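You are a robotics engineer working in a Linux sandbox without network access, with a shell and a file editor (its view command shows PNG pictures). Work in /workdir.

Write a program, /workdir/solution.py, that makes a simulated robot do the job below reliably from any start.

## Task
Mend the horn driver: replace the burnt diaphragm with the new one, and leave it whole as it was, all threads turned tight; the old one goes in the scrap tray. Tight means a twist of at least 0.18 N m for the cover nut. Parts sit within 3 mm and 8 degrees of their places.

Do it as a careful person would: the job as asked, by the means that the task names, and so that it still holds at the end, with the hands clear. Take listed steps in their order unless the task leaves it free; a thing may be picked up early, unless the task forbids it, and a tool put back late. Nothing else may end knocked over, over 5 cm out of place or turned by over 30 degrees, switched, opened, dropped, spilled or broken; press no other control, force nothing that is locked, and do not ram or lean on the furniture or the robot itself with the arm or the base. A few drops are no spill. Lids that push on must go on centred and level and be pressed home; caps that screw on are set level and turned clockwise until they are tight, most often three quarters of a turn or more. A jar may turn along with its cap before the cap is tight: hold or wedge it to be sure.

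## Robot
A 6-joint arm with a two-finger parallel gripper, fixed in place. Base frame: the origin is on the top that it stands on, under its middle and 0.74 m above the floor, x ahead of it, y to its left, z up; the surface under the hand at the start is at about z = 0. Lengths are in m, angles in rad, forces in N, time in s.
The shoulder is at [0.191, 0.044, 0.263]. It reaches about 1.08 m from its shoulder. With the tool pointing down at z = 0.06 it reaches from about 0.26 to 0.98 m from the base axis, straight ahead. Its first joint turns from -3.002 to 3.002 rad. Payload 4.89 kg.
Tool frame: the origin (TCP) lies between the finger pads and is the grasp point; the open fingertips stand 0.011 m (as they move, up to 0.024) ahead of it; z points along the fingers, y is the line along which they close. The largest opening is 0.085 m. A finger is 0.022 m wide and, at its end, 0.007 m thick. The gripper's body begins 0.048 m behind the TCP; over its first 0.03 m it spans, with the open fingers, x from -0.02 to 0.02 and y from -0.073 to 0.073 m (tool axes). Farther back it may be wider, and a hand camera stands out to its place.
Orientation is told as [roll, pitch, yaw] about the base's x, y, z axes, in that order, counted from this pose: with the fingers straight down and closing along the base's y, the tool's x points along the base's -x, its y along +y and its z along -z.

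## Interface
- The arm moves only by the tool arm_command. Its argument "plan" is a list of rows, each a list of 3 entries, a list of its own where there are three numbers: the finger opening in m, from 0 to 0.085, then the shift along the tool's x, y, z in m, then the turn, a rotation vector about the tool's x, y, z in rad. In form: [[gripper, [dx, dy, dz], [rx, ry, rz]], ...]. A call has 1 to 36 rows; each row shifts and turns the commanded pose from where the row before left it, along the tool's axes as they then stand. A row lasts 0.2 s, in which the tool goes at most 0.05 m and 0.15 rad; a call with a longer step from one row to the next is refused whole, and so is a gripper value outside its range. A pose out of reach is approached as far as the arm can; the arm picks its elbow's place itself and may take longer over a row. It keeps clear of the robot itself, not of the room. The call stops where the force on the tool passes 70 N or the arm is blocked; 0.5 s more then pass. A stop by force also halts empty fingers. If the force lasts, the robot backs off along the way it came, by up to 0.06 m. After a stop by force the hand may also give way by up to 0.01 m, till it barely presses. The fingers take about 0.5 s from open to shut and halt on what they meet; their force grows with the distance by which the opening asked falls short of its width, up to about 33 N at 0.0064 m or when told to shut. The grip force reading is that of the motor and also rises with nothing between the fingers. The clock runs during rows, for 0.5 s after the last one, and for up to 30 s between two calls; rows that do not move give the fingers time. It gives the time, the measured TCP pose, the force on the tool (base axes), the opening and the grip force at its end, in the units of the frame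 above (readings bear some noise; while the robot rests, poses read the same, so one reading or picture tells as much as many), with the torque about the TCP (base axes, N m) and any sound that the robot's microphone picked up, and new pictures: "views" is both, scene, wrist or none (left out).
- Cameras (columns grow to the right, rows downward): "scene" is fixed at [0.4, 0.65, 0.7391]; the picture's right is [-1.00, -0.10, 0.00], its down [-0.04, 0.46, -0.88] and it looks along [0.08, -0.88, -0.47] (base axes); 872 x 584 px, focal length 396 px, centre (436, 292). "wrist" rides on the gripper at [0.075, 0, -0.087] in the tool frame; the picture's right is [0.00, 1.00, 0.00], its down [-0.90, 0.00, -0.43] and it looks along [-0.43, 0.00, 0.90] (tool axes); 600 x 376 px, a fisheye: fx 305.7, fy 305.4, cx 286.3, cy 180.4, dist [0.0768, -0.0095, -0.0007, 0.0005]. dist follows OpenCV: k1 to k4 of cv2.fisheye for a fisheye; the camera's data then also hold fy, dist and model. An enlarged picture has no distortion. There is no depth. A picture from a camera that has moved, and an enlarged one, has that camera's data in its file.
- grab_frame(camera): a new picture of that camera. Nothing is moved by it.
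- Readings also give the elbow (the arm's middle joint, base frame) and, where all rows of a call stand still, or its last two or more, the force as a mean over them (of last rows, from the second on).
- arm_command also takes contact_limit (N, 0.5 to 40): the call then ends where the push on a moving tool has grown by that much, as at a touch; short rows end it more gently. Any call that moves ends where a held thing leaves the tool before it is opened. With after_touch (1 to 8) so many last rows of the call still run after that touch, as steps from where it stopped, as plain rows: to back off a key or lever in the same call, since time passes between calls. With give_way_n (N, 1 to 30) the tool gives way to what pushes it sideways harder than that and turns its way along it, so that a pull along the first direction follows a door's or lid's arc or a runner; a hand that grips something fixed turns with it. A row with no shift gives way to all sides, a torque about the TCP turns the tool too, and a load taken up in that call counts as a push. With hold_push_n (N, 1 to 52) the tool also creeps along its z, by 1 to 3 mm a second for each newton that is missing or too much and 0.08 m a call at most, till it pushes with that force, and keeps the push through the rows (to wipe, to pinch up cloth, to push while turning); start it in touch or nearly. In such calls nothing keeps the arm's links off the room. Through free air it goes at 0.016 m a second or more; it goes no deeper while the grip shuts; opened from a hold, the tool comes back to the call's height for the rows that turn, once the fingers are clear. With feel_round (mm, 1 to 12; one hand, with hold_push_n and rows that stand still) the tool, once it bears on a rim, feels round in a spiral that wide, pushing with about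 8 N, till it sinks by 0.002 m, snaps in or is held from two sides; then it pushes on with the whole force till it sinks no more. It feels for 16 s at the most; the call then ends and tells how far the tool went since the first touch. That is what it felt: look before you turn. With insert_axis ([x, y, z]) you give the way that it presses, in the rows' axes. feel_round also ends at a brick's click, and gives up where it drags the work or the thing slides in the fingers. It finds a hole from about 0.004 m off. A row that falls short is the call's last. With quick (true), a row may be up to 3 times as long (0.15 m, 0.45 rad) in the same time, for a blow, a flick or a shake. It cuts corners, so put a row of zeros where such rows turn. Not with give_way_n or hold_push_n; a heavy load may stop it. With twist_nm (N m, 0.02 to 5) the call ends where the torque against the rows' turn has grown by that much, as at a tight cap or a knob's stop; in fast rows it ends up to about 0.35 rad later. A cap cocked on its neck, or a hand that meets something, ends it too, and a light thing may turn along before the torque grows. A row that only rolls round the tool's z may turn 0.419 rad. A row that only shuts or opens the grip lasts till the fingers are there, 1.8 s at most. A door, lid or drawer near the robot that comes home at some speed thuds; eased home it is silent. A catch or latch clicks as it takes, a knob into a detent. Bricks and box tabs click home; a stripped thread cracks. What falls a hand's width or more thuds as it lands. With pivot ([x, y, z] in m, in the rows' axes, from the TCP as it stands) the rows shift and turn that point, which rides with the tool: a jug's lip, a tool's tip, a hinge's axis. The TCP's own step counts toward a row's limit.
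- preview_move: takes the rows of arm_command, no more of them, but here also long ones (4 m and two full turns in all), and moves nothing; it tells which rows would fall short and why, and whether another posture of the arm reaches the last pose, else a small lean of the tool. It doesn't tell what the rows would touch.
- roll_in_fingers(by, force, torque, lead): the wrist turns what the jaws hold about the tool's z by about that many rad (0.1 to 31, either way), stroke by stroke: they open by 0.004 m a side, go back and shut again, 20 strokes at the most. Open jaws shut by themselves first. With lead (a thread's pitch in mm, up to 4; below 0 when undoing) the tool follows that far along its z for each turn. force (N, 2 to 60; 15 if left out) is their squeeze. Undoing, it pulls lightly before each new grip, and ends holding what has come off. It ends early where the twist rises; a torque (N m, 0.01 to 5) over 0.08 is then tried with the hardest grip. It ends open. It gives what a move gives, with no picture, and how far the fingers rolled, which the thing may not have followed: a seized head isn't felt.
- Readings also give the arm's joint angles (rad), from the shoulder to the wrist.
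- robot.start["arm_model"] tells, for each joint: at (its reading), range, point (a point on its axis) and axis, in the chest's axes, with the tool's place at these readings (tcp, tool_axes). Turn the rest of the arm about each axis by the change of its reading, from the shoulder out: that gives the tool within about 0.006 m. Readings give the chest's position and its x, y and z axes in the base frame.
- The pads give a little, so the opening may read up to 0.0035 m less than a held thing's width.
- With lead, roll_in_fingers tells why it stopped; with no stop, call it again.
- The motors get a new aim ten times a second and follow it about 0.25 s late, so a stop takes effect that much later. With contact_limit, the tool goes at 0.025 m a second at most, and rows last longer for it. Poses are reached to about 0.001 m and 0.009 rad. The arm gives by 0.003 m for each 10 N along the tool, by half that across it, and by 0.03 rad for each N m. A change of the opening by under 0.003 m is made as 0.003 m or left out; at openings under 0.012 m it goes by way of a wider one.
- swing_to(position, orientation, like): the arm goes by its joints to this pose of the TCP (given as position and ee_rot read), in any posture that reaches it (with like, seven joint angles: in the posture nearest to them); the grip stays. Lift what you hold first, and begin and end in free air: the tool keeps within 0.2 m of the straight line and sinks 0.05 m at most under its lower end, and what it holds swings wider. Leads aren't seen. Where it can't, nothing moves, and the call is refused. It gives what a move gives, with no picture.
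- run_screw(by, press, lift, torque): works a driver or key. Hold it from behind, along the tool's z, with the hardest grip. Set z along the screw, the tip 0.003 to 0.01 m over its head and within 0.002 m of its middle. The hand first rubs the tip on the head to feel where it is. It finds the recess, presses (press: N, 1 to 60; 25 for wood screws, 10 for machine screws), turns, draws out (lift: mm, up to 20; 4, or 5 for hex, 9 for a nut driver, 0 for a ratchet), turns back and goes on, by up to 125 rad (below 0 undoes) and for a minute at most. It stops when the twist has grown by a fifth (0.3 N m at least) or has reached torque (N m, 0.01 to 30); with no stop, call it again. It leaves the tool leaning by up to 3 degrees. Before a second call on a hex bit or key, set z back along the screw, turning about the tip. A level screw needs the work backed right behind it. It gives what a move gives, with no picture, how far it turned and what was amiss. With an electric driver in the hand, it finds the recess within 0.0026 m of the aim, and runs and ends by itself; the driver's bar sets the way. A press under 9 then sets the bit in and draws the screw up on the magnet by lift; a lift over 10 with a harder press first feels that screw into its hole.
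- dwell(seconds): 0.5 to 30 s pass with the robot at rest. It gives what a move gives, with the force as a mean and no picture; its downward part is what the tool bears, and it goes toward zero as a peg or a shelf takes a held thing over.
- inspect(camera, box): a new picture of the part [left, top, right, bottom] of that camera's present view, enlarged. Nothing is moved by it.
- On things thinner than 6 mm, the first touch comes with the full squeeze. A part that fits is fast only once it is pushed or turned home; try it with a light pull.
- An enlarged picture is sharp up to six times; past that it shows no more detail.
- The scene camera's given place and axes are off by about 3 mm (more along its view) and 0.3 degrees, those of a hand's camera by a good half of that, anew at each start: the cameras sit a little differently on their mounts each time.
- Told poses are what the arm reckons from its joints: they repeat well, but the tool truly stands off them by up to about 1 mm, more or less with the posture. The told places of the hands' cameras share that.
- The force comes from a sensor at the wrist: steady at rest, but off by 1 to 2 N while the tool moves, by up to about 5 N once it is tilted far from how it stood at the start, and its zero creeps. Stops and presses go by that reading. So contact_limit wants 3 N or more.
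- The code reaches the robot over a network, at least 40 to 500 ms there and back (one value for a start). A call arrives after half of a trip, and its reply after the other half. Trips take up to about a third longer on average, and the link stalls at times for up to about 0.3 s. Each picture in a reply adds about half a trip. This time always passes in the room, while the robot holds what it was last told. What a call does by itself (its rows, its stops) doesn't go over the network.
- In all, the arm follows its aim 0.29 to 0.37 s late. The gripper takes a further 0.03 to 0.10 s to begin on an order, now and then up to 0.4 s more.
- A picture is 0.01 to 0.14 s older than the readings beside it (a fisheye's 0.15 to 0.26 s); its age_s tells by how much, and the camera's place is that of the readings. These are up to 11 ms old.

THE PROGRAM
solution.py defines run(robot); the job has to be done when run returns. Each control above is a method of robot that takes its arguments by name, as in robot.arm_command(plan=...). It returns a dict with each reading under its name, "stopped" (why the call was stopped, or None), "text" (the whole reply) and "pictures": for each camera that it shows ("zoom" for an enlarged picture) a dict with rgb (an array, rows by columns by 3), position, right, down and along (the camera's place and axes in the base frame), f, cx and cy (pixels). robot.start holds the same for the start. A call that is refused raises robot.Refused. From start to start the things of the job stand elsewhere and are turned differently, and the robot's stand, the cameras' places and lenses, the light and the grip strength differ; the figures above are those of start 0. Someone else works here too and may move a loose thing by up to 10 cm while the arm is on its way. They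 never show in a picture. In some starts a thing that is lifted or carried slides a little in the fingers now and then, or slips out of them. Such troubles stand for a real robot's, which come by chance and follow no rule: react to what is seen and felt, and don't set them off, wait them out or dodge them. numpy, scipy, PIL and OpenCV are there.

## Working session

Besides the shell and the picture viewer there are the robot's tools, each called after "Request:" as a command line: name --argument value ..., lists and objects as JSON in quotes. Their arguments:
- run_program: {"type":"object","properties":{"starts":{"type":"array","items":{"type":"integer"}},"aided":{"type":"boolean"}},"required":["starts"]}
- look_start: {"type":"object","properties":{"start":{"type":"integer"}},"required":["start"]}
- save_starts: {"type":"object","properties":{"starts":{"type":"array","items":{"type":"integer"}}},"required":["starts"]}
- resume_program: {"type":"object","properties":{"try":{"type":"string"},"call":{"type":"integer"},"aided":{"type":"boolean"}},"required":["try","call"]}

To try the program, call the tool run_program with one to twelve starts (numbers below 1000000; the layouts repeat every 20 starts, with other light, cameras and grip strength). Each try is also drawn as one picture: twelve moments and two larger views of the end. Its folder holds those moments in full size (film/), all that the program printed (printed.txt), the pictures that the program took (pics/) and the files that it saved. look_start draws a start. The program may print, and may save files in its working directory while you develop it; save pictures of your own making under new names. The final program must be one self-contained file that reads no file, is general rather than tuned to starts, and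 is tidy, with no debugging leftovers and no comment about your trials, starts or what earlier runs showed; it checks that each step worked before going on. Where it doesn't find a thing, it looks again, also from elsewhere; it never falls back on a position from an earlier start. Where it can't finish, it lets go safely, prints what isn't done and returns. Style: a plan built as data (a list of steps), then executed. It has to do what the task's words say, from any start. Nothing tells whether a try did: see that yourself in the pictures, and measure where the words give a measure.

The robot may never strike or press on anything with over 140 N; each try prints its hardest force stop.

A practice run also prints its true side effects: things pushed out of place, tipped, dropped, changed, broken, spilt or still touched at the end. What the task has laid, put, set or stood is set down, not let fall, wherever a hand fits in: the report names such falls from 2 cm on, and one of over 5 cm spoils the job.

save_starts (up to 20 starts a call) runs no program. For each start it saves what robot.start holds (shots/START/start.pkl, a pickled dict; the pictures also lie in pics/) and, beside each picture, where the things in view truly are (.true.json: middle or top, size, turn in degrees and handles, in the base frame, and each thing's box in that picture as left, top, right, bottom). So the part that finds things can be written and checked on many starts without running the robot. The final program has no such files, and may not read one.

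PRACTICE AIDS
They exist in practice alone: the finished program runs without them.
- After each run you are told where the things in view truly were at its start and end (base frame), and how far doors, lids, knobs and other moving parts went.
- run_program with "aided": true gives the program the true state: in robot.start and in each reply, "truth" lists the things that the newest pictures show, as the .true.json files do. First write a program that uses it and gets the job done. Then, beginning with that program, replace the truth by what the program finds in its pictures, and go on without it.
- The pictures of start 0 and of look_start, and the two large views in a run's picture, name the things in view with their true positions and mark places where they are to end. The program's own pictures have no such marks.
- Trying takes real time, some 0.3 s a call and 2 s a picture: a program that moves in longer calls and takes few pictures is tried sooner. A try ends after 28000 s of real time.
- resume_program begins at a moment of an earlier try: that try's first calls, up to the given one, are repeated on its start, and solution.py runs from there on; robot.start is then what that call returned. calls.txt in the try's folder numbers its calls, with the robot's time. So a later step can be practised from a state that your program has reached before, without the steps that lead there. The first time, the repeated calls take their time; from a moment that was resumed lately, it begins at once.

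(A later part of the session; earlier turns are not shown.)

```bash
    print("The driver is mended and the burnt diaphragm is in the scrap tray.")
E
python3 - <<'E'
s=open('c_vision.py').read()
s=s.replace("FREE = np.ones(6)\n","TILT = np.array([0, 0, 0, 1, 1, 0.0])\nFREE = np.ones(6)\n")
s=s.replace("""    camera, start = views[0].camera, frame
""","""    camera, start = views[0].camera, frame
    if not np.any(freedom):
        return frame
""")
open('c_vision.py','w').write(s)
s=open('e_job.py').read()
s=s.replace("""            spot = pose(*place, 0, yaw_of(self.driver.frame @ np.linalg.inv(self.in_hand)) + yaw_of(self.in_hand))
""","")
open('e_job.py','w').write(s)
E
cat > z_dev.py <<'E'


# ======== development logging (not part of the final program)
import traceback, time as _time
_LOG = open("log.txt", "w")
def _log(*a):
    print(*a, file=_LOG, flush=True)
def _f(fr):
    return "(%.4f %.4f %.4f yaw %.1f tilt %.1f)" % (*fr[:3, 3], np.degrees(yaw_of(fr)), np.degrees(tilt_of(fr)))
_STD = ('time_s','position','ee_rot','contact_force','ft_torque','finger_gap','finger_force','joint angles','elbow','chest','joints allow','mean force')
class _Spy:
    def __init__(s, robot):
        s.r, s.start, s.Refused, s.n, s.truth, s.seen = robot, robot.start, robot.Refused, 0, [], {}
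    def __getattr__(s, name):
        def call(**k):
            try:
                r = getattr(s.r, name)(**k)
            except s.Refused as e:
                _log("   REFUSED", name, e, k); raise
            s.n += 1
            if name in ("inspect", "grab_frame"):
                s.truth = r.get("truth", [])
                _log("  ", s.n, name)
                for t in s.truth:
                    if t["name"] in ("new diaphragm", "scrap tray", "driver magnet", "driver leaflet"):
                        c = np.array(t["centre"]); old = s.seen.get(t["name"]); s.seen[t["name"]] = c
                        if old is not None and np.linalg.norm(c - old) > 0.004: _log("   TRUTH MOVED", t["name"], old, c)
            elif name == "preview_move":
                if "every" not in r["text"]: _log("  ", s.n, "preview", r["text"][:120])
            else:
                ex = " | ".join(l for l in r["text"].split("\n") if not l.startswith(_STD))
                _log("  ", s.n, name[:4], len(k.get("plan", [])), {a: b for a, b in k.items() if a not in ("plan", "views", "like")} or "", "t", r["time_s"], r["position"], r["ee_rot"], "F", r.get("mean force", r["contact_force"]), "Tz", r["ft_torque"][2], "gap", r["finger_gap"], "q6", r["joint angles"][6], ex[:200])
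            return r
        return call
_NAMES = {id(NUT): "cover nut", id(COVER): "driver cover", id(RING): "clamp ring", id(BURNT_DIAPHRAGM): "burnt diaphragm", id(NEW_DIAPHRAGM): "new diaphragm", id(DRIVER): "driver magnet", id(WHOLE_DRIVER): "driver magnet", id(TRAY): "scrap tray"}
def _wrap_vision(name):
    inner = globals()[name]
    def outer(views, shape, *a, **k):
        _DEPTH[0] += 1
        try: r = inner(views, shape, *a, **k)
        finally: _DEPTH[0] -= 1
        b = (r[0] if r else None) if isinstance(r, list) else r
        if b is not None and not _DEPTH[0]:
            nm = _NAMES.get(id(shape), "?"); ts = [t for t in _SPY[0].truth if t["name"] == nm]
            t = min(ts, key=lambda t: np.linalg.norm(np.array(t["centre"][:2]) - b.frame[:2, 3])) if ts else None
            _log("      ", name, nm, _f(b.frame), "e%.2f b%.2f a%.2f" % (b.edges, b.body, b.around), "TRUE %s foot %s yaw %s tilt %s" % (t["centre"][:2], t["foot_top_z"][0], t["yaw"] - 90, t["tilt"]) if t else "")
        return r
    globals()[name] = outer
_DEPTH, _SPY = [0], [None]
_wrap_vision("search"); _wrap_vision("track")
def _wrap_method(name):
    inner = getattr(Job, name)
    def outer(self, *a, **k):
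        _log(name.upper(), *[getattr(x, "name", x if isinstance(x, (str, float)) else "") for x in a])
        r = inner(self, *a, **k)
        if name == "lower": _log("   rest height %.4f" % r)
        if name == "measure": _log("   ->", r, _f(a[0].frame))
        if name in ("free_spot", "grasp"): _log("   ->", _f(r))
        if name == "line_up": _log("   in hand", _f(self.in_hand))
        return r
    setattr(Job, name, outer)
for _n in "hunt locate measure grasp pick line_up lower release free_spot unscrew screw_down feel_home let_go see_driver".split(): _wrap_method(_n)
_attempt = attempt
def attempt(job, title, *a):
    _log("=====", title, job.arm.reading["time_s"])
    r = _attempt(job, title, *a)
    if title.startswith("measure"): _log("mount", (job.eye.camera.mount * 1000).round(2), _f(job.driver.frame))
    if title.startswith("find the tray") and job.map is not None:
        cv2.imwrite("map.png", cv2.resize(np.hstack([job.map.bare * 255., job.map.room * 1000, job.map.open * 1000]).clip(0, 255).astype(np.uint8), None, fx=4, fy=4, interpolation=0))
    return r
_print = print
def print(*a, **k):
    _print(*a, **k)
    if not k: _print("PRINT", *a, file=_LOG, flush=True)
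_run = run
def run(robot):
    _SPY[0] = _Spy(robot)
    DEV_HOOK(_SPY[0])
    try: _run(_SPY[0])
    except Exception:
        _log(traceback.format_exc()); _print(traceback.format_exc()[-700:])
def DEV_HOOK(spy): pass
E
cat > build.sh <<'E'
#!/bin/bash
cd /workdir/src; cat a_head.py b_shapes.py c_vision.py d_arm.py e_job.py "$@" > ../solution.py; python3 -m py_compile ../solution.py && wc -l ../solution.py
E
chmod +x build.sh; cat > h_short.py <<'E'
def DEV_HOOK(spy): del PLAN[4:-1]
E
./build.sh z_dev.py h_short.py; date
```

```text
1299 ../solution.py
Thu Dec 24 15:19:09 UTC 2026
```

Request:
run_program --starts '[3,1]' --aided true

```text
start 3: the program ran to its end; ended at 18 s after 11 calls; force stops 0; side effects: none; picture: runs/012_start3/film.png
truly, at the start (base frame, m): new diaphragm middle [0.31, -0.507, 0.009], turned -95.0 degrees; driver cover middle [0.2, -0.6, 0.052], turned -90.0 degrees; cover nut middle [0.232, -0.6, 0.06], turned -90.0 degrees; cover nut middle [0.169, -0.564, 0.06], turned -90.0 degrees; cover nut middle [0.169, -0.636, 0.06], turned -90.0 degrees; scrap top [0.195, -0.264, 0.004], turned -105.0 degrees
truly, at the end (base frame, m): new diaphragm middle [0.31, -0.507, 0.009], turned -95.0 degrees; driver cover middle [0.2, -0.6, 0.052], turned -90.0 degrees; cover nut middle [0.232, -0.6, 0.06], turned -90.0 degrees; cover nut middle [0.169, -0.564, 0.06], turned -90.0 degrees; cover nut middle [0.169, -0.636, 0.06], turned -90.0 degrees; scrap top [0.195, -0.264, 0.004], turned -105.0 degrees; driver magnet middle [0.19, -0.6, 0.028], turned -90.0 degrees; driver leaflet middle [0.525, -0.669, 0.133], turned -91.0 degrees
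le "solution.py", line 1036, in survey
    self.arm.fly(driver[:2, 3], yaw_of(driver) + turn)
    ~~~~~~~~~~~~^^^^^^^^^^^^^^^^^^^^^^^^^^^^^^^^^^^^^^
  File "solution.py", line 599, in fly
    return self.travel(goal, lambda places: HIGH_Z)
           ~~~~~~~~~~~^^^^^^^^^^^^^^^^^^^^^^^^^^^^^
  File "solution.py", line 582, in travel
    self.glide(frame, pace).wait(index in (0, len(way) - 1) and abs(frame[2, 3] - goal[2, 3]) > 0.005)
    ~~~~~~~~~~~~~~~~~~~~~~~~~~~~^^^^^^^^^^^^^^^^^^^^^^^^^^^^^^^^^^^^^^^^^^^^^^^^^^^^^^^^^^^^^^^^^^^^^^
  File "solution.py", line 509, in wait
    for _ in range(count):
             ~~~~~^^^^^^^
TypeError: 'numpy.bool' object cannot be interpreted as an integer

start 1: the program ran to its end; ended at 6 s after 2 calls; force stops 0; side effects: none; picture: runs/012_start1/film.png
truly, at the start (base frame, m): new diaphragm middle [0.594, -0.266, 0.009], turned 87.0 degrees; driver cover middle [0.6, -0.15, 0.052], turned -180.0 degrees; cover nut middle [0.6, -0.182, 0.06], turned -180.0 degrees; cover nut middle [0.636, -0.119, 0.06], turned -180.0 degrees; cover nut middle [0.564, -0.119, 0.06], turned -180.0 degrees; scrap top [0.929, -0.178, 0.004], turned 153.0 degrees; driver leaflet middle [0.534, -0.452, 0.133], turned 170.0 degrees; driver magnet middle [0.6, -0.14, 0.028], turned 180.0 degrees
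truly, at the end (base frame, m): new diaphragm middle [0.594, -0.266, 0.009], turned 87.0 degrees; driver cover middle [0.6, -0.15, 0.052], turned -180.0 degrees; cover nut middle [0.6, -0.182, 0.06], turned -180.0 degrees; cover nut middle [0.636, -0.119, 0.06], turned -180.0 degrees; cover nut middle [0.564, -0.119, 0.06], turned -180.0 degrees; scrap top [0.929, -0.178, 0.004], turned 153.0 degrees; driver leaflet middle [0.534, -0.452, 0.133], turned 170.0 degrees; driver magnet middle [0.6, -0.14, 0.028], turned 180.0 degrees
    r = inner(self, *a, **k)
  File "solution.py", line 783, in hunt
    self.arm.fly(stand[:2, 3], heading)
    ~~~~~~~~~~~~^^^^^^^^^^^^^^^^^^^^^^^
  File "solution.py", line 599, in fly
    return self.travel(goal, lambda places: HIGH_Z)
           ~~~~~~~~~~~^^^^^^^^^^^^^^^^^^^^^^^^^^^^^
  File "solution.py", line 582, in travel
    self.glide(frame, pace).wait(index in (0, len(way) - 1) and abs(frame[2, 3] - goal[2, 3]) > 0.005)
    ~~~~~~~~~~~~~~~~~~~~~~~~~~~~^^^^^^^^^^^^^^^^^^^^^^^^^^^^^^^^^^^^^^^^^^^^^^^^^^^^^^^^^^^^^^^^^^^^^^
  File "solution.py", line 509, in wait
    for _ in range(count):
             ~~~~~^^^^^^^
TypeError: 'numpy.bool' object cannot be interpreted as an integer
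```

```bash
cd /workdir && cat build.sh src/build.sh 2>/dev/null; wc -l src/*; cat src/a_head.py src/b_shapes.py
```

```text
#!/bin/bash
cd /workdir/src; cat a_head.py b_shapes.py c_vision.py d_arm.py e_job.py "$@" > ../solution.py; python3 -m py_compile ../solution.py && wc -l ../solution.py
   80 src/a_head.py
  120 src/b_shapes.py
    2 src/build.sh
  250 src/c_vision.py
  206 src/d_arm.py
  560 src/e_job.py
    1 src/h_short.py
   82 src/z_dev.py
 1301 total
"""Mend the horn driver: take it apart, scrap the burnt diaphragm, fit the new one, close it up.

Things are found by fitting models of their edges and colours to pictures. Poses are 4x4
matrices in the base frame. A part's origin is the middle of its foot, and its x axis points
to its red mark; the hand's heading is the side on which its camera stands.
"""
import cv2
import numpy as np
from scipy.optimize import least_squares
from scipy.spatial.transform import Rotation

PI = np.pi
FLIP = np.diag([1.0, -1.0, -1.0, 1.0])

PLATE_Z = 0.040
STUD_TOP_Z = 0.055
STUD_RADIUS = 0.042
STUD_ANGLES = (PI, PI / 3, -PI / 3)
NUT_SEAT_Z = 0.045
PITCH = 0.0008
TRAY_FLOOR_Z = 0.004


class Trouble(Exception):
    """A step did not go as it should; it may be tried again."""


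# ---------------------------------------------------------------- geometry

def pose(x=0.0, y=0.0, z=0.0, yaw=0.0):
    c, s = np.cos(yaw), np.sin(yaw)
    return np.array([[c, -s, 0, x], [s, c, 0, y], [0, 0, 1, z], [0, 0, 0, 1.0]])


def nudge(steps):
    """Poses for rows of six numbers: a shift and a rotation vector."""
    steps = np.asarray(steps, float)
    out = np.zeros(steps.shape[:-1] + (4, 4))
    out[..., :3, :3] = Rotation.from_rotvec(steps[..., 3:]).as_matrix()
    out[..., :3, 3] = steps[..., :3]
    out[..., 3, 3] = 1
    return out


def steps_of(frame):
    return np.r_[frame[:3, 3], Rotation.from_matrix(frame[:3, :3]).as_rotvec()]


def between(first, second):
    return np.linalg.inv(first) @ second


def carry(frame, points):
    return points @ np.swapaxes(frame[..., :3, :3], -1, -2) + frame[..., None, :3, 3]


def raised(frame, height):
    return pose(z=height) @ frame


def yaw_of(frame):
    return np.arctan2(frame[1, 0], frame[0, 0])


def tilt_of(frame):
    return np.arccos(np.clip(frame[2, 2], -1, 1))


def apart(first, second):
    return np.hypot(*(first[:2, 3] - second[:2, 3]))


def wrap(angle):
    return (angle + PI) % (2 * PI) - PI


def unit(angle):
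    return np.stack([np.cos(angle), np.sin(angle)], -1)


# ---------------------------------------------------------------- models of the things
# A model's points are rows of nine numbers: the place, the way the edge runs there, and the
# way the point faces (it is seen only by a camera on that side).

UP, OUT, IN, LOW = (0, 1), (1, 0), (-1, 0), (1, -0.25)


def circle(radius, z, count=48, at=(0, 0), facing=UP, skip=()):
    """Points round a circle, but for the arcs to skip; facing is (outward, upward)."""
    angle = np.arange(count) * 2 * PI / count
    for middle, half in skip:
        angle = angle[np.abs(wrap(angle - middle)) > half]
    out, rows = unit(angle), np.zeros((len(angle), 9))
    rows[:, :2], rows[:, 2], rows[:, 3:5] = at + radius * out, z, unit(angle + PI / 2)
    rows[:, 6:8], rows[:, 8] = facing[0] * out, facing[1]
    return rows


def line(start, end, z, count=8, facing=(0, 0, 1)):
    run, rows = np.subtract(end, start), np.zeros((count, 9))
    rows[:, :2] = start + np.linspace(0, 1, count)[:, None] * run
    rows[:, 2], rows[:, 3:5], rows[:, 6:] = z, run / np.hypot(*run), facing
    return rows


def placed(frame, *groups):
    rows = np.vstack(groups)
    turn = frame[:3, :3].T
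    return np.hstack([carry(frame, rows[:, :3]), rows[:, 3:6] @ turn, rows[:, 6:] @ turn])


def copies(angles, *groups):
    return np.vstack([placed(pose(yaw=angle), *groups) for angle in angles])


def halo(radius, height, skip=()):
    """Points that show just outside the outline of an upright cylinder."""
    return np.vstack([circle(radius, 0, 24, facing=OUT, skip=skip),
                      circle(radius, height, 24, facing=IN, skip=skip)])


def outline(start, end, height, count=8):
    """The outline of an upright wall that has its outside to the right of start-to-end."""
    out = np.array([end[1] - start[1], start[0] - end[0], 0])
    return np.vstack([line(start, end, 0, count, out), line(start, end, height, count, -out)])


class Shape:
    """What a thing looks like: its edges, the colours on it, and the colour around it.

    turns is how often it looks the same in a full turn, 0 for a round thing.
    """

    def __init__(self, radius, height, edges, body, around, turns=1):
        self.radius, self.height, self.turns = radius, height, turns
        self.edges = np.vstack(edges)
        self.body = [(colour, np.vstack(groups)) for colour, *groups in body]
        self.around = around


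def diaphragm(colour):
    notches = (2 * PI / 3, -2 * PI / 3)
    cuts = [(0, 0.26)] + [(angle, 0.13) for angle in notches]
    notch = [line((0.0207, y), (0.0233, y), 0.010, 4) for y in (0.002, -0.002)]
    notch += [line((0.020, -0.0012), (0.020, 0.0012), 0.010, 4)]
    mark = [line((0.0175, y), (0.0232, y), 0.0101, 12) for y in (0.005, -0.005)]
    mark += [line((x, -0.004), (x, 0.004), 0.0101) for x in (0.0168, 0.0241)]
    return Shape(
        0.024, 0.018,
        [circle(0.02395, 0.010, 90, skip=cuts), circle(0.02395, 0, 60, facing=LOW, skip=cuts),
         circle(0.01345, 0.0132, 36), copies(notches, *notch), *mark],
        [(colour, circle(0.019, 0.010, 24, skip=cuts), circle(0.022, 0.010, 24, skip=cuts)),
         ("red", *[line((x, -0.003), (x, 0.003), 0.010, 3) for x in (0.019, 0.022)])],
        ("not " + colour, halo(0.028, 0.010)))


EARS = [(angle, 0.42) for angle in STUD_ANGLES]
DOT = circle(0.005, 0.0402, 32, at=(0.040, 0))
PLATE_COLOURS = [("grey", circle(0.049, PLATE_Z, 36, skip=EARS)),
                 ("red", circle(0.0025, PLATE_Z, 6, at=(0.040, 0)))]
COVER_RINGS = np.vstack([circle(0.01195, 0.0243, 32), circle(0.019, 0.0243, 48)])
NUT_TOP = np.vstack([circle(0.00282, 0.031, 24), circle(0.012, 0.031, 40)])

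DRIVER = Shape(0.06, PLATE_Z, [circle(0.0554, PLATE_Z, 96), DOT], PLATE_COLOURS,
               ("table", halo(0.072, PLATE_Z)))
WHOLE_DRIVER = Shape(
    0.06, 0.076,
    [DOT, placed(pose(z=PLATE_Z), COVER_RINGS), circle(0.0554, PLATE_Z, 60, skip=EARS),
     copies(STUD_ANGLES, placed(pose(STUD_RADIUS, 0, NUT_SEAT_Z), NUT_TOP))],
    PLATE_COLOURS + [("grey", circle(0.008, 0.064, 6), circle(0.018, 0.064, 12)),
                     ("brass", copies(STUD_ANGLES, circle(0.007, 0.072, 8, at=(STUD_RADIUS, 0))))],
    ("table", halo(0.078, 0.05)))
COVER = Shape(
    0.053, 0.024,
    [COVER_RINGS, circle(0.0285, 0.0225, 40),
     copies(STUD_ANGLES, outline((0.046, 0.009), (0.034, 0.009), 0.005),
            outline((0.034, -0.009), (0.046, -0.009), 0.005),
            circle(0.00305, 0.005, 12, at=(STUD_RADIUS, 0)))],
    [("grey", circle(0.01, 0.024, 8), circle(0.024, 0.024, 20)),
     ("grey", copies(STUD_ANGLES, *[line((0.034, y), (0.048, y), 0.005, 4) for y in (0.006, -0.006)]))],
    ("not grey", halo(0.036, 0.024, EARS)), turns=3)
RING = Shape(
    0.024, 0.010,
    [circle(0.02395, 0.010, 72), circle(0.01645, 0.010, 60), circle(0.02395, 0, 48, facing=LOW)],
    [("blue", circle(0.018, 0.010, 20), circle(0.022, 0.010, 20))],
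    ("not blue", np.vstack([halo(0.027, 0.010), circle(0.006, 0.005, 12)])), turns=0)
NUT = Shape(
    0.013, 0.031, [NUT_TOP, circle(0.0089, 0, 32, facing=LOW)],
    [("brass", circle(0.006, 0.031, 10), circle(0.010, 0.031, 16))],
    ("not brass", halo(0.017, 0.031)), turns=0)
TRAY = Shape(
    0.07, 0.03,
    [copies((0, PI), line((0.065, -0.045), (0.065, 0.045), 0.03, 20),
            line((-0.055, 0.055), (0.055, 0.055), 0.03, 20))],
    [("red", copies((0, PI), *[line((-0.058, y), (0.058, y), 0.03) for y in (0.03, 0.048)]))],
    ("not red", copies((0, PI), outline((0.074, -0.05), (0.074, 0.05), 0.03),
                       outline((0.06, 0.064), (-0.06, 0.064), 0.03))), turns=2)
NEW_DIAPHRAGM, BURNT_DIAPHRAGM = diaphragm("grey"), diaphragm("brown")
```

```bash
cd /workdir && cat src/c_vision.py
```

```text
# ---------------------------------------------------------------- pictures

HUES = {"red": (-22, 20, 0.4), "brown": (-58, -22, 0.25), "brass": (-105, -55, 0.25),
        "blue": (105, 165, 0.35), "green": (-200, -125, 0.09)}
FLAT = np.array([1, 1, 0, 0, 0, 1.0])
TILT = np.array([0, 0, 0, 1, 1, 0.0])
FREE = np.ones(6)


class Camera:
    """What is learnt about a camera: how it truly sits, and the table's colour in it."""

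    def __init__(self):
        self.mount = np.zeros(6)
        self.table = None


class View:
    """One picture, with the means to compare it with models."""

    def __init__(self, picture, camera):
        self.data, self.camera, self.cache = picture, camera, {}
        self.rgb = cv2.GaussianBlur(np.asarray(picture["rgb"], np.float32), (0, 0), 0.9)
        self.told = np.eye(4)
        axes = np.transpose([picture["right"], picture["down"], picture["along"]])
        self.told[:3, :3] = Rotation.from_matrix(axes).as_matrix()
        self.told[:3, 3] = picture["position"]
        level = np.log(self.rgb + 5)
        self.chroma = level[..., ::2] - level[..., 1:2]
        if camera.table is None:
            self.learn_table()

    def learn_table(self):
        green = self.chroma[(self.colour("green") > 0) & (self.rgb[..., 1] > 60)]
        if len(green) > 2000:
            self.camera.table = np.median(green, axis=0)

    @property
    def place(self):
        return self.told @ nudge(self.camera.mount)

    def project(self, points, place=None):
        """Where points show, as array indices (column, row)."""
        place, data = self.place if place is None else place, self.data
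        local = (points - place[:3, 3]) @ place[:3, :3]
        if data.get("model") == "fisheye":
            off = np.hypot(local[..., 0], local[..., 1]) + 1e-12
            angle = np.arctan2(off, local[..., 2])
            scale = angle * np.polyval([*data["dist"][::-1], 1], angle ** 2) / off
        else:
            scale = 1 / np.maximum(local[..., 2], 1e-3)
        focal = (data["f"], data.get("fy", data["f"]))
        return local[..., :2] * scale[..., None] * focal + (data["cx"] - 0.5, data["cy"] - 0.5)

    def pixel(self, point):
        """The size of one pixel at this point, in m."""
        return np.linalg.norm(point - self.told[:3, 3]) / self.data["f"]

    def inside(self, pixels):
        return ((pixels > 1) & (pixels < np.subtract(self.rgb.shape[1::-1], 2))).all(-1)

    @staticmethod
    def sample(image, pixels):
        pixels = np.clip(pixels, -9, 9999).astype(np.float32)
        return cv2.remap(image, pixels[..., 0], pixels[..., 1], cv2.INTER_LINEAR)

    def colour(self, name):
        """1 where the picture has this colour, else 0."""
        if name not in self.cache:
            strength = np.linalg.norm(self.chroma, axis=2)
            if name.startswith("not "):
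                mask = self.colour(name[4:]) == 0
            elif name == "grey":
                mask = (strength < 0.3) & (self.colour("table") == 0)
            elif name == "table" and self.camera.table is not None:
                table = self.camera.table
                off = np.linalg.norm(self.chroma - table, axis=2)
                mask = (off < 0.085) & (self.rgb[..., 1] > 45)
            else:
                low, high, least = HUES["green" if name == "table" else name]
                hue = np.degrees(np.arctan2(self.chroma[..., 1], self.chroma[..., 0]))
                mask = ((hue - low) % 360 < high - low) & (strength > least)
            self.cache[name] = mask.astype(np.float32)
        return self.cache[name]

    def grain(self, blur):
        """Which way edges run at each pixel (as a doubled angle), whatever their contrast."""
        if blur not in self.cache:
            if blur:
                field = cv2.GaussianBlur(self.grain(0), (0, 0), blur) * np.hypot(1, blur / 2.5)
            else:
                dx, dy = (cv2.Sobel(self.rgb, -1, *way, scale=0.125) for way in ((1, 0), (0, 1)))
                xx, yy, xy = (cv2.GaussianBlur((a * b).sum(2), (0, 0), 0.8)
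                              for a, b in ((dx, dx), (dy, dy), (dx, dy)))
                energy = xx + yy
                field = np.dstack([yy - xx, -2 * xy]) / (
                    energy + 5 * np.median(energy) + 2)[..., None]
            self.cache[blur] = field.astype(np.float32)
        return self.cache[blur]

    def facing(self, rows, frames):
        eye = np.einsum("...i,...ij->...j", self.told[:3, 3] - frames[..., :3, 3],
                        frames[..., :3, :3])
        return eye @ rows[:, 6:].T > (rows[:, :3] * rows[:, 6:]).sum(1)

    def trace(self, rows, frames):
        """Where edge points show, and which way their edges run there."""
        pixels = self.project(carry(frames, rows[:, :3]))
        run = self.project(carry(frames, rows[:, :3] + 1e-4 * rows[:, 3:6])) - pixels
        return pixels, run / (np.linalg.norm(run, axis=-1, keepdims=True) + 1e-12)

    def mean(self, values, rows, frames):
        seen = self.facing(rows, frames)
        return (values * seen).sum(-1) / np.maximum(seen.sum(-1), 1)

    def colour_match(self, colour, rows, frames):
        values = self.sample(self.colour(colour), self.project(carry(frames, rows[:, :3])))
        return self.mean(values, rows, frames)

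    def edge_match(self, rows, frames, blur=0.0):
        pixels, run = self.trace(rows, frames)
        blur = round(blur / self.pixel(frames[0, :3, 3]))
        field, (x, y) = self.sample(self.grain(blur), pixels), np.moveaxis(run, -1, 0)
        return self.mean(field[..., 0] * (x * x - y * y) + field[..., 1] * 2 * x * y, rows, frames)

    def nearest_edges(self, rows, frame, reach):
        """For model points: the point, the picture's best edge near it, and that edge's normal."""
        pixels, run = self.trace(rows, frame)
        normal = run[:, ::-1] * (1, -1)
        width = max(reach / self.pixel(frame[:3, 3]), 1.5)
        offsets = np.arange(-np.ceil(2 * width) - 2, np.ceil(2 * width) + 3) / 2
        across = pixels[:, None] + offsets[:, None] * normal[:, None]
        profile = sum(self.sample(self.rgb, across + k * run[:, None]) for k in (-1.5, 0, 1.5)) / 3
        slope, offsets = np.linalg.norm(profile[:, 2:] - profile[:, :-2], axis=2), offsets[1:-1]
        peaks = (slope[:, 1:-1] >= slope[:, :-2]) & (slope[:, 1:-1] > slope[:, 2:])
        merit = peaks * np.sqrt(slope[:, 1:-1]) * np.exp(-0.5 * (offsets[1:-1] / width) ** 2)
        best, each = merit.argmax(1) + 1, np.arange(len(rows))
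        before, peak, after = (slope[each, best + k] for k in (-1, 0, 1))
        shift = offsets[best] + np.clip((after - before) / (2 * peak - before - after + 1e-6), -1, 1) / 4
        good = ((merit.max(1) > 0) & (peak > 2.5) & self.facing(rows, frame)
                & self.inside(across[:, [0, -1]]).all(1))
        return rows[good, :3], (pixels + shift[:, None] * normal)[good], normal[good]


def colour_score(views, shape, frames):
    """How well a shape's own colours match, the first above all, and how well those around it."""
    *body, around = (np.mean([view.colour_match(*group, frames) for view in views], 0)
                     for group in shape.body + [shape.around])
    return body[0] * (1 + np.mean(body[1:] or body, 0)) / 2, around


def edge_score(views, shape, frames, blur=0.0):
    return np.mean([view.edge_match(shape.edges, frames, blur) for view in views], 0)


def fit(views, shape, frame, freedom, reach=0.0012, calibrate=False):
    """Settle a pose onto the pictures' edges; to calibrate, the camera's mounting as well."""
    camera, start = views[0].camera, frame
    if not np.any(freedom):
        return frame
    leeway = np.r_[freedom * (0.004, 0.004, 0.004, 0.15, 0.15, 0.15 * (shape.turns > 0)),
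                   np.repeat((0.002, 0.003), 3) * calibrate]
    loose = leeway > 0
    mount, guess = camera.mount, np.zeros(loose.sum())

    def unpack(values):
        steps = np.zeros(12)
        steps[loose] = values * leeway[loose]
        return start @ nudge(steps[:6]), mount + steps[6:]

    def misses(values):
        trial, seat = unpack(values)
        out = [((view.project(carry(trial, points), view.told @ nudge(seat)) - pixels) * normal).sum(1)
               / max(0.2 * window / view.pixel(start[:3, 3]), 0.4)
               for view, (points, pixels, normal) in zip(views, found)]
        out = np.concatenate(out)
        return np.r_[np.sign(out) * np.sqrt(np.log1p(out ** 2)), values]

    for window in np.geomspace(reach, 0.0004, 5 if calibrate else 3):
        found = [view.nearest_edges(shape.edges, frame, window) for view in views]
        guess = least_squares(misses, guess, max_nfev=25).x
        frame, camera.mount = unpack(guess)
    return frame


class Sighting:
    """A pose settled onto the pictures, and how well they bear it out."""

    def __init__(self, views, shape, frame, freedom):
        frame = fit(views, shape, frame, freedom)
        if shape.turns and freedom[5]:
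            turned = frame @ nudge(np.outer(np.linspace(-0.3, 0.3, 121), (0, 0, 0, 0, 0, 1)))
            gain = edge_score(views, shape, turned)
            if gain.max() > gain[60] + 0.04:
                frame = fit(views, shape, turned[gain.argmax()], freedom)
        self.shape, self.frame = shape, frame
        self.edges = edge_score(views, shape, frame[None])[0]
        self.body, self.around = (score[0] for score in colour_score(views, shape, frame[None]))
        self.merit = self.edges + self.body / 2 + self.around / 8
        self.sure = self.edges > 0.5 and self.body > 0.45


def search(views, shape, guess, spread, most=1, allowed=None):
    """The best sightings within a spread (six half-ranges) of a guess, best first."""
    rng = np.random.default_rng(0)
    spread = np.array(spread, float)
    spread[5] = min(spread[5], PI / shape.turns) if shape.turns else 0
    pitch = np.clip(shape.radius / 5, 0.004, 0.009)
    steps = rng.uniform(-1, 1, (int(np.clip(8 * spread[0] * spread[1] / pitch ** 2, 3000, 1e5)), 6))
    steps *= spread

    def frames_of(steps):
        return guess @ nudge(steps * (1, 1, 1, 1, 1, 0)) @ nudge(steps * (0, 0, 0, 0, 0, 1))

    def merits(steps, blur):
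        frames = frames_of(steps)
        body, around = colour_score(views, shape, frames)
        if blur is None:
            return body + np.minimum(body, around)
        return edge_score(views, shape, frames, blur) + body / 2 + around / 8

    if allowed is not None:
        steps = steps[allowed(frames_of(steps)[:, :2, 3])]
    first_blur = None if spread[0] > 0.06 else 0.0015
    scores = np.concatenate([merits(steps[i:i + 3000], first_blur)
                             for i in range(0, len(steps), 3000)] + [[]])
    found = []
    while len(found) < most and len(steps):
        near = np.hypot(*(steps - steps[scores.argmax()])[:, :2].T) < min(1.2 * shape.radius, spread[0])
        best = steps[near][np.argsort(-scores[near])[:40]]
        steps, scores = steps[~near], scores[~near]
        for size, turn in ((0.003, PI), (0.002, 0), (0.0014, 0), (0.001, 0), (0.0006, 0)):
            angle = size / min(shape.radius, 0.03)
            scale = np.minimum((size, size, size, angle, angle, max(angle, turn)), spread / 2)
            crowd = np.repeat(best, 50 if turn else 25, 0)
            crowd = np.vstack([best, crowd + rng.normal(size=crowd.shape) * scale])
            crowd[:, 5] = wrap(crowd[:, 5] * shape.turns) / max(shape.turns, 1)
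            crowd = np.clip(crowd, -spread, spread)
            best = crowd[np.argsort(-merits(crowd, size / 2))[:40]]
        found.append(Sighting(views, shape, frames_of(best[0]), spread > 0))
    return sorted(found, key=lambda sighting: -sighting.merit)


def track(views, shape, guess, freedom):
    """The sighting of a thing that is at or close to a guess."""
    near = Sighting(views, shape, guess, freedom)
    wider = search(views, shape, guess, freedom * (0.007, 0.007, 0.006, 0.25, 0.25, 0.4), 2)[0]
    return wider if wider.merit > near.merit + 0.04 else near
```

```bash
cd /workdir && cat src/d_arm.py
```

```text
# ---------------------------------------------------------------- the arm

WIDE_OPEN = 0.085
FINGER_REACH = 0.024
WRIST_LIMIT = 2.98
HIGH_Z = 0.36
TOOL_SIGNS = (1, -1, -1)


class Slipped(Trouble):
    """The held part has left the fingers."""


class Arm:
    """Moves the hand (z up, x toward its camera). Rows are gathered, then sent together."""

    def __init__(self, robot):
        self.robot, self.rows, self.load = robot, [], None
        self.note(robot.start)
        self.aim, self.opening = self.hand, min(self.gap, WIDE_OPEN)
        self.axis = np.add(robot.start["chest position"], robot.start["arm_model"]["point"][0])[:2]

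    def note(self, reading):
        self.reading, self.gap = reading, reading["finger_gap"]
        self.hand = pose(*reading["position"])
        self.hand[:3, :3] = Rotation.from_euler("xyz", reading["ee_rot"]).as_matrix()
        self.hand = self.hand @ pose(yaw=PI)

    def call(self, control, **arguments):
        try:
            return getattr(self.robot, control)(**arguments)
        except self.robot.Refused as refusal:
            raise Trouble(f"{control} was refused: {refusal}") from refusal

    @property
    def roll(self):
        return self.reading["joint angles"][6]

    def polar(self, frame):
        x, y = frame[:2, 3] - self.axis
        return np.array([np.hypot(x, y), np.arctan2(y, x)])

    def roll_at(self, goal):
        """The wrist's roll at a goal, and the turn of the hand that leads there."""
        (near, bearing), (far, goal_bearing) = self.polar(self.hand), self.polar(goal)
        first = self.reading["joint angles"][0]
        swing = goal_bearing - np.arcsin(np.clip(near * np.sin(bearing - first) / far, -1, 1)) - first
        level = self.roll + swing + wrap(yaw_of(self.hand) - yaw_of(self.aim))
        roll = wrap(level - (yaw_of(goal) - yaw_of(self.aim)))
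        return roll, level - roll

    def row(self, step):
        step = np.r_[np.round(step[:3], 4), np.round(step[3:], 3)]
        self.aim = self.aim @ nudge(step)
        self.rows.append([self.opening, *(step.reshape(2, 3) * TOOL_SIGNS).tolist()])
        return self

    def wait(self, count=1):
        for _ in range(count):
            self.row(np.zeros(6))
        return self

    def fingers(self, opening):
        self.opening = round(float(opening), 4)
        return self.wait()

    def glide(self, goal, pace=0.04):
        start, way = self.aim, steps_of(between(self.aim, goal))
        shift, turn = np.linalg.norm(way.reshape(2, 3), axis=1)
        count = int(np.ceil(max(shift / pace, turn / 0.14))) if shift > 1e-4 or turn > 1e-3 else 0
        for k in range(1, count + 1):
            self.row(steps_of(between(self.aim, start @ nudge(way * k / count))))
        return self

    def spin(self, angle, rise=0.0):
        """Roll anticlockwise about the fingers' axis, rising along it meanwhile."""
        count = int(np.ceil(abs(angle) / 0.415))
        for lift in np.diff(np.round(np.linspace(0, rise, count + 1), 4)):
            self.row(np.array([0, 0, lift, 0, 0, angle / count]))
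        return self

    def send(self, **options):
        """Run the gathered rows. True if they ended at a touch or twist that was asked for."""
        rows, self.rows = self.rows, []
        for first in range(0, len(rows), 36):
            try:
                self.note(self.call("arm_command", plan=rows[first:first + 36], views="none", **options))
            except Trouble:
                self.aim = self.hand
                raise
            stop = self.reading["stopped"] or ""
            lost = self.load is not None and ("left the tool" in stop or self.gap < self.load - 0.003)
            short = "out of reach" in self.reading["text"]
            if stop or lost or short:
                if "row's line" not in stop:
                    self.note(self.call("dwell", seconds=0.5))
                self.aim = self.hand
                if lost:
                    raise Slipped("the part left the fingers")
                if short or not options:
                    raise Trouble(stop or "a pose is out of reach")
                return True
        self.aim = self.aim @ nudge(0.3 * steps_of(between(self.aim, self.hand)))
        return False

    def settle(self, goal):
        """Correct the hand's pose by its readings."""
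        for _ in range(3):
            miss = np.abs(steps_of(between(self.hand, goal)))
            if np.all(miss < (0.0003, 0.0003, 0.0008, 0.007, 0.007, 0.008)):
                return
            self.aim = self.hand
            self.glide(goal, 0.01).wait().send()

    def route(self, goal, floor):
        """Poses that lead up, round the base and down; floor(places) is the least height there."""
        start, turn = self.aim, self.roll_at(goal)[1]
        if apart(start, goal) < 0.004 and abs(turn) < 0.3:
            return [goal]
        share = np.linspace(0, 1, int(max(apart(start, goal) / 0.028, abs(turn) / 0.13)) + 2)
        radius, bearing = (self.polar(start) + np.outer(share, self.polar(goal) - self.polar(start))).T
        places = self.axis + radius[:, None] * unit(bearing)
        spans = np.linalg.norm(places[:, None] - places, axis=2)
        level = start[2, 3] if start[2, 3] > 0.2 else min(start[2, 3], goal[2, 3])
        heights = np.maximum((floor(places) - spans).max(1), level)
        return [pose(*place, z, yaw_of(start) + turn * t)
                for place, z, t in zip(places, heights, share)] + [goal]

    def travel(self, goal, floor, pace=0.045):
        *way, goal = self.route(goal, floor)
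        for index, frame in enumerate(way):
            self.glide(frame, pace).wait(index in (0, len(way) - 1) and abs(frame[2, 3] - goal[2, 3]) > 0.005)
        self.glide(goal, pace).wait(2).send()

    def reaches(self, goal, floor, then=()):
        """Whether the way to a goal, and on to further poses, is within the arm's reach."""
        way = self.route(goal, floor)
        way = [self.aim] + way[:-2:3] + way[-2:] + list(then)
        plan = [[self.opening, *(steps_of(between(*pair)).reshape(2, 3) * TOOL_SIGNS).tolist()]
                for pair in zip(way, way[1:])]
        return "every row is in reach" in self.call("preview_move", plan=plan)["text"]

    def fly(self, place, heading):
        """Go to a place high above everything on the table."""
        goal = pose(*place, HIGH_Z, heading)
        if self.aim[2, 3] < HIGH_Z - 0.03:
            self.glide(pose(*self.aim[:2, 3], HIGH_Z, yaw_of(self.aim)), 0.045).send()
        if self.reaches(goal, lambda places: HIGH_Z):
            return self.travel(goal, lambda places: HIGH_Z)
        self.note(self.call("swing_to", position=goal[:3, 3].tolist(),
                            orientation=[0, 0, float(wrap(heading + PI))],
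                            like=self.reading["joint angles"]))
        self.aim = self.hand
        self.wait(2).send()


class Eye:
    """The camera on the hand."""

    def __init__(self, arm):
        self.arm, self.camera = arm, Camera()
        self.first = View(arm.robot.start["pictures"]["wrist"], self.camera)
        self.seat = between(arm.hand, self.first.told)

    def wide(self):
        return View(self.arm.call("grab_frame", camera="wrist")["pictures"]["wrist"], self.camera)

    def zoom(self, frame, shape, margin=0.008):
        """An enlarged picture of a thing at this pose, or None if that is out of view."""
        rim = carry(frame, halo(shape.radius + margin, shape.height)[:, :3])
        pixels = self.first.project(rim, self.arm.hand @ self.seat)
        middle = (pixels.min(0) + pixels.max(0)) / 2
        if not self.first.inside(middle):
            return None
        half = max(np.ptp(pixels, axis=0).max() / 2, 40)
        size = self.first.rgb.shape[1::-1]
        box = np.r_[np.maximum(middle - half, 0), np.minimum(middle + half, size)].astype(int)
        return View(self.arm.call("inspect", camera="wrist", box=box.tolist())["pictures"]["zoom"],
                    self.camera)


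class TableMap:
    """Where the table round a place has been seen to be bare."""

    CELL = 0.01

    def __init__(self, middle):
        line = np.arange(-45, 46) * self.CELL
        self.places = np.stack(np.meshgrid(line, line, indexing="ij"), -1) + middle
        self.bare = np.zeros(self.places.shape[:2], np.uint8)

    def add(self, view):
        pixels = view.project(np.dstack([self.places, np.zeros(self.bare.shape)]))
        self.bare |= view.sample(cv2.medianBlur(view.colour("table"), 5), pixels) > 0.5
        _, labels, stats, _ = cv2.connectedComponentsWithStats(1 - self.bare, connectivity=4)
        small = stats[labels, cv2.CC_STAT_AREA] * self.CELL ** 2 < 0.03
        self.room, self.open = (
            cv2.distanceTransform(np.pad(mask, 1), cv2.DIST_L2, 5)[1:-1, 1:-1] * self.CELL
            for mask in (self.bare, self.bare | small))

    def open_at(self, place):
        """How far a place is from big things and from the table's edge."""
        cell = np.round((place - self.places[0, 0]) / self.CELL).astype(int)
        return self.open[tuple(np.clip(cell, 0, len(self.open) - 1))]
```

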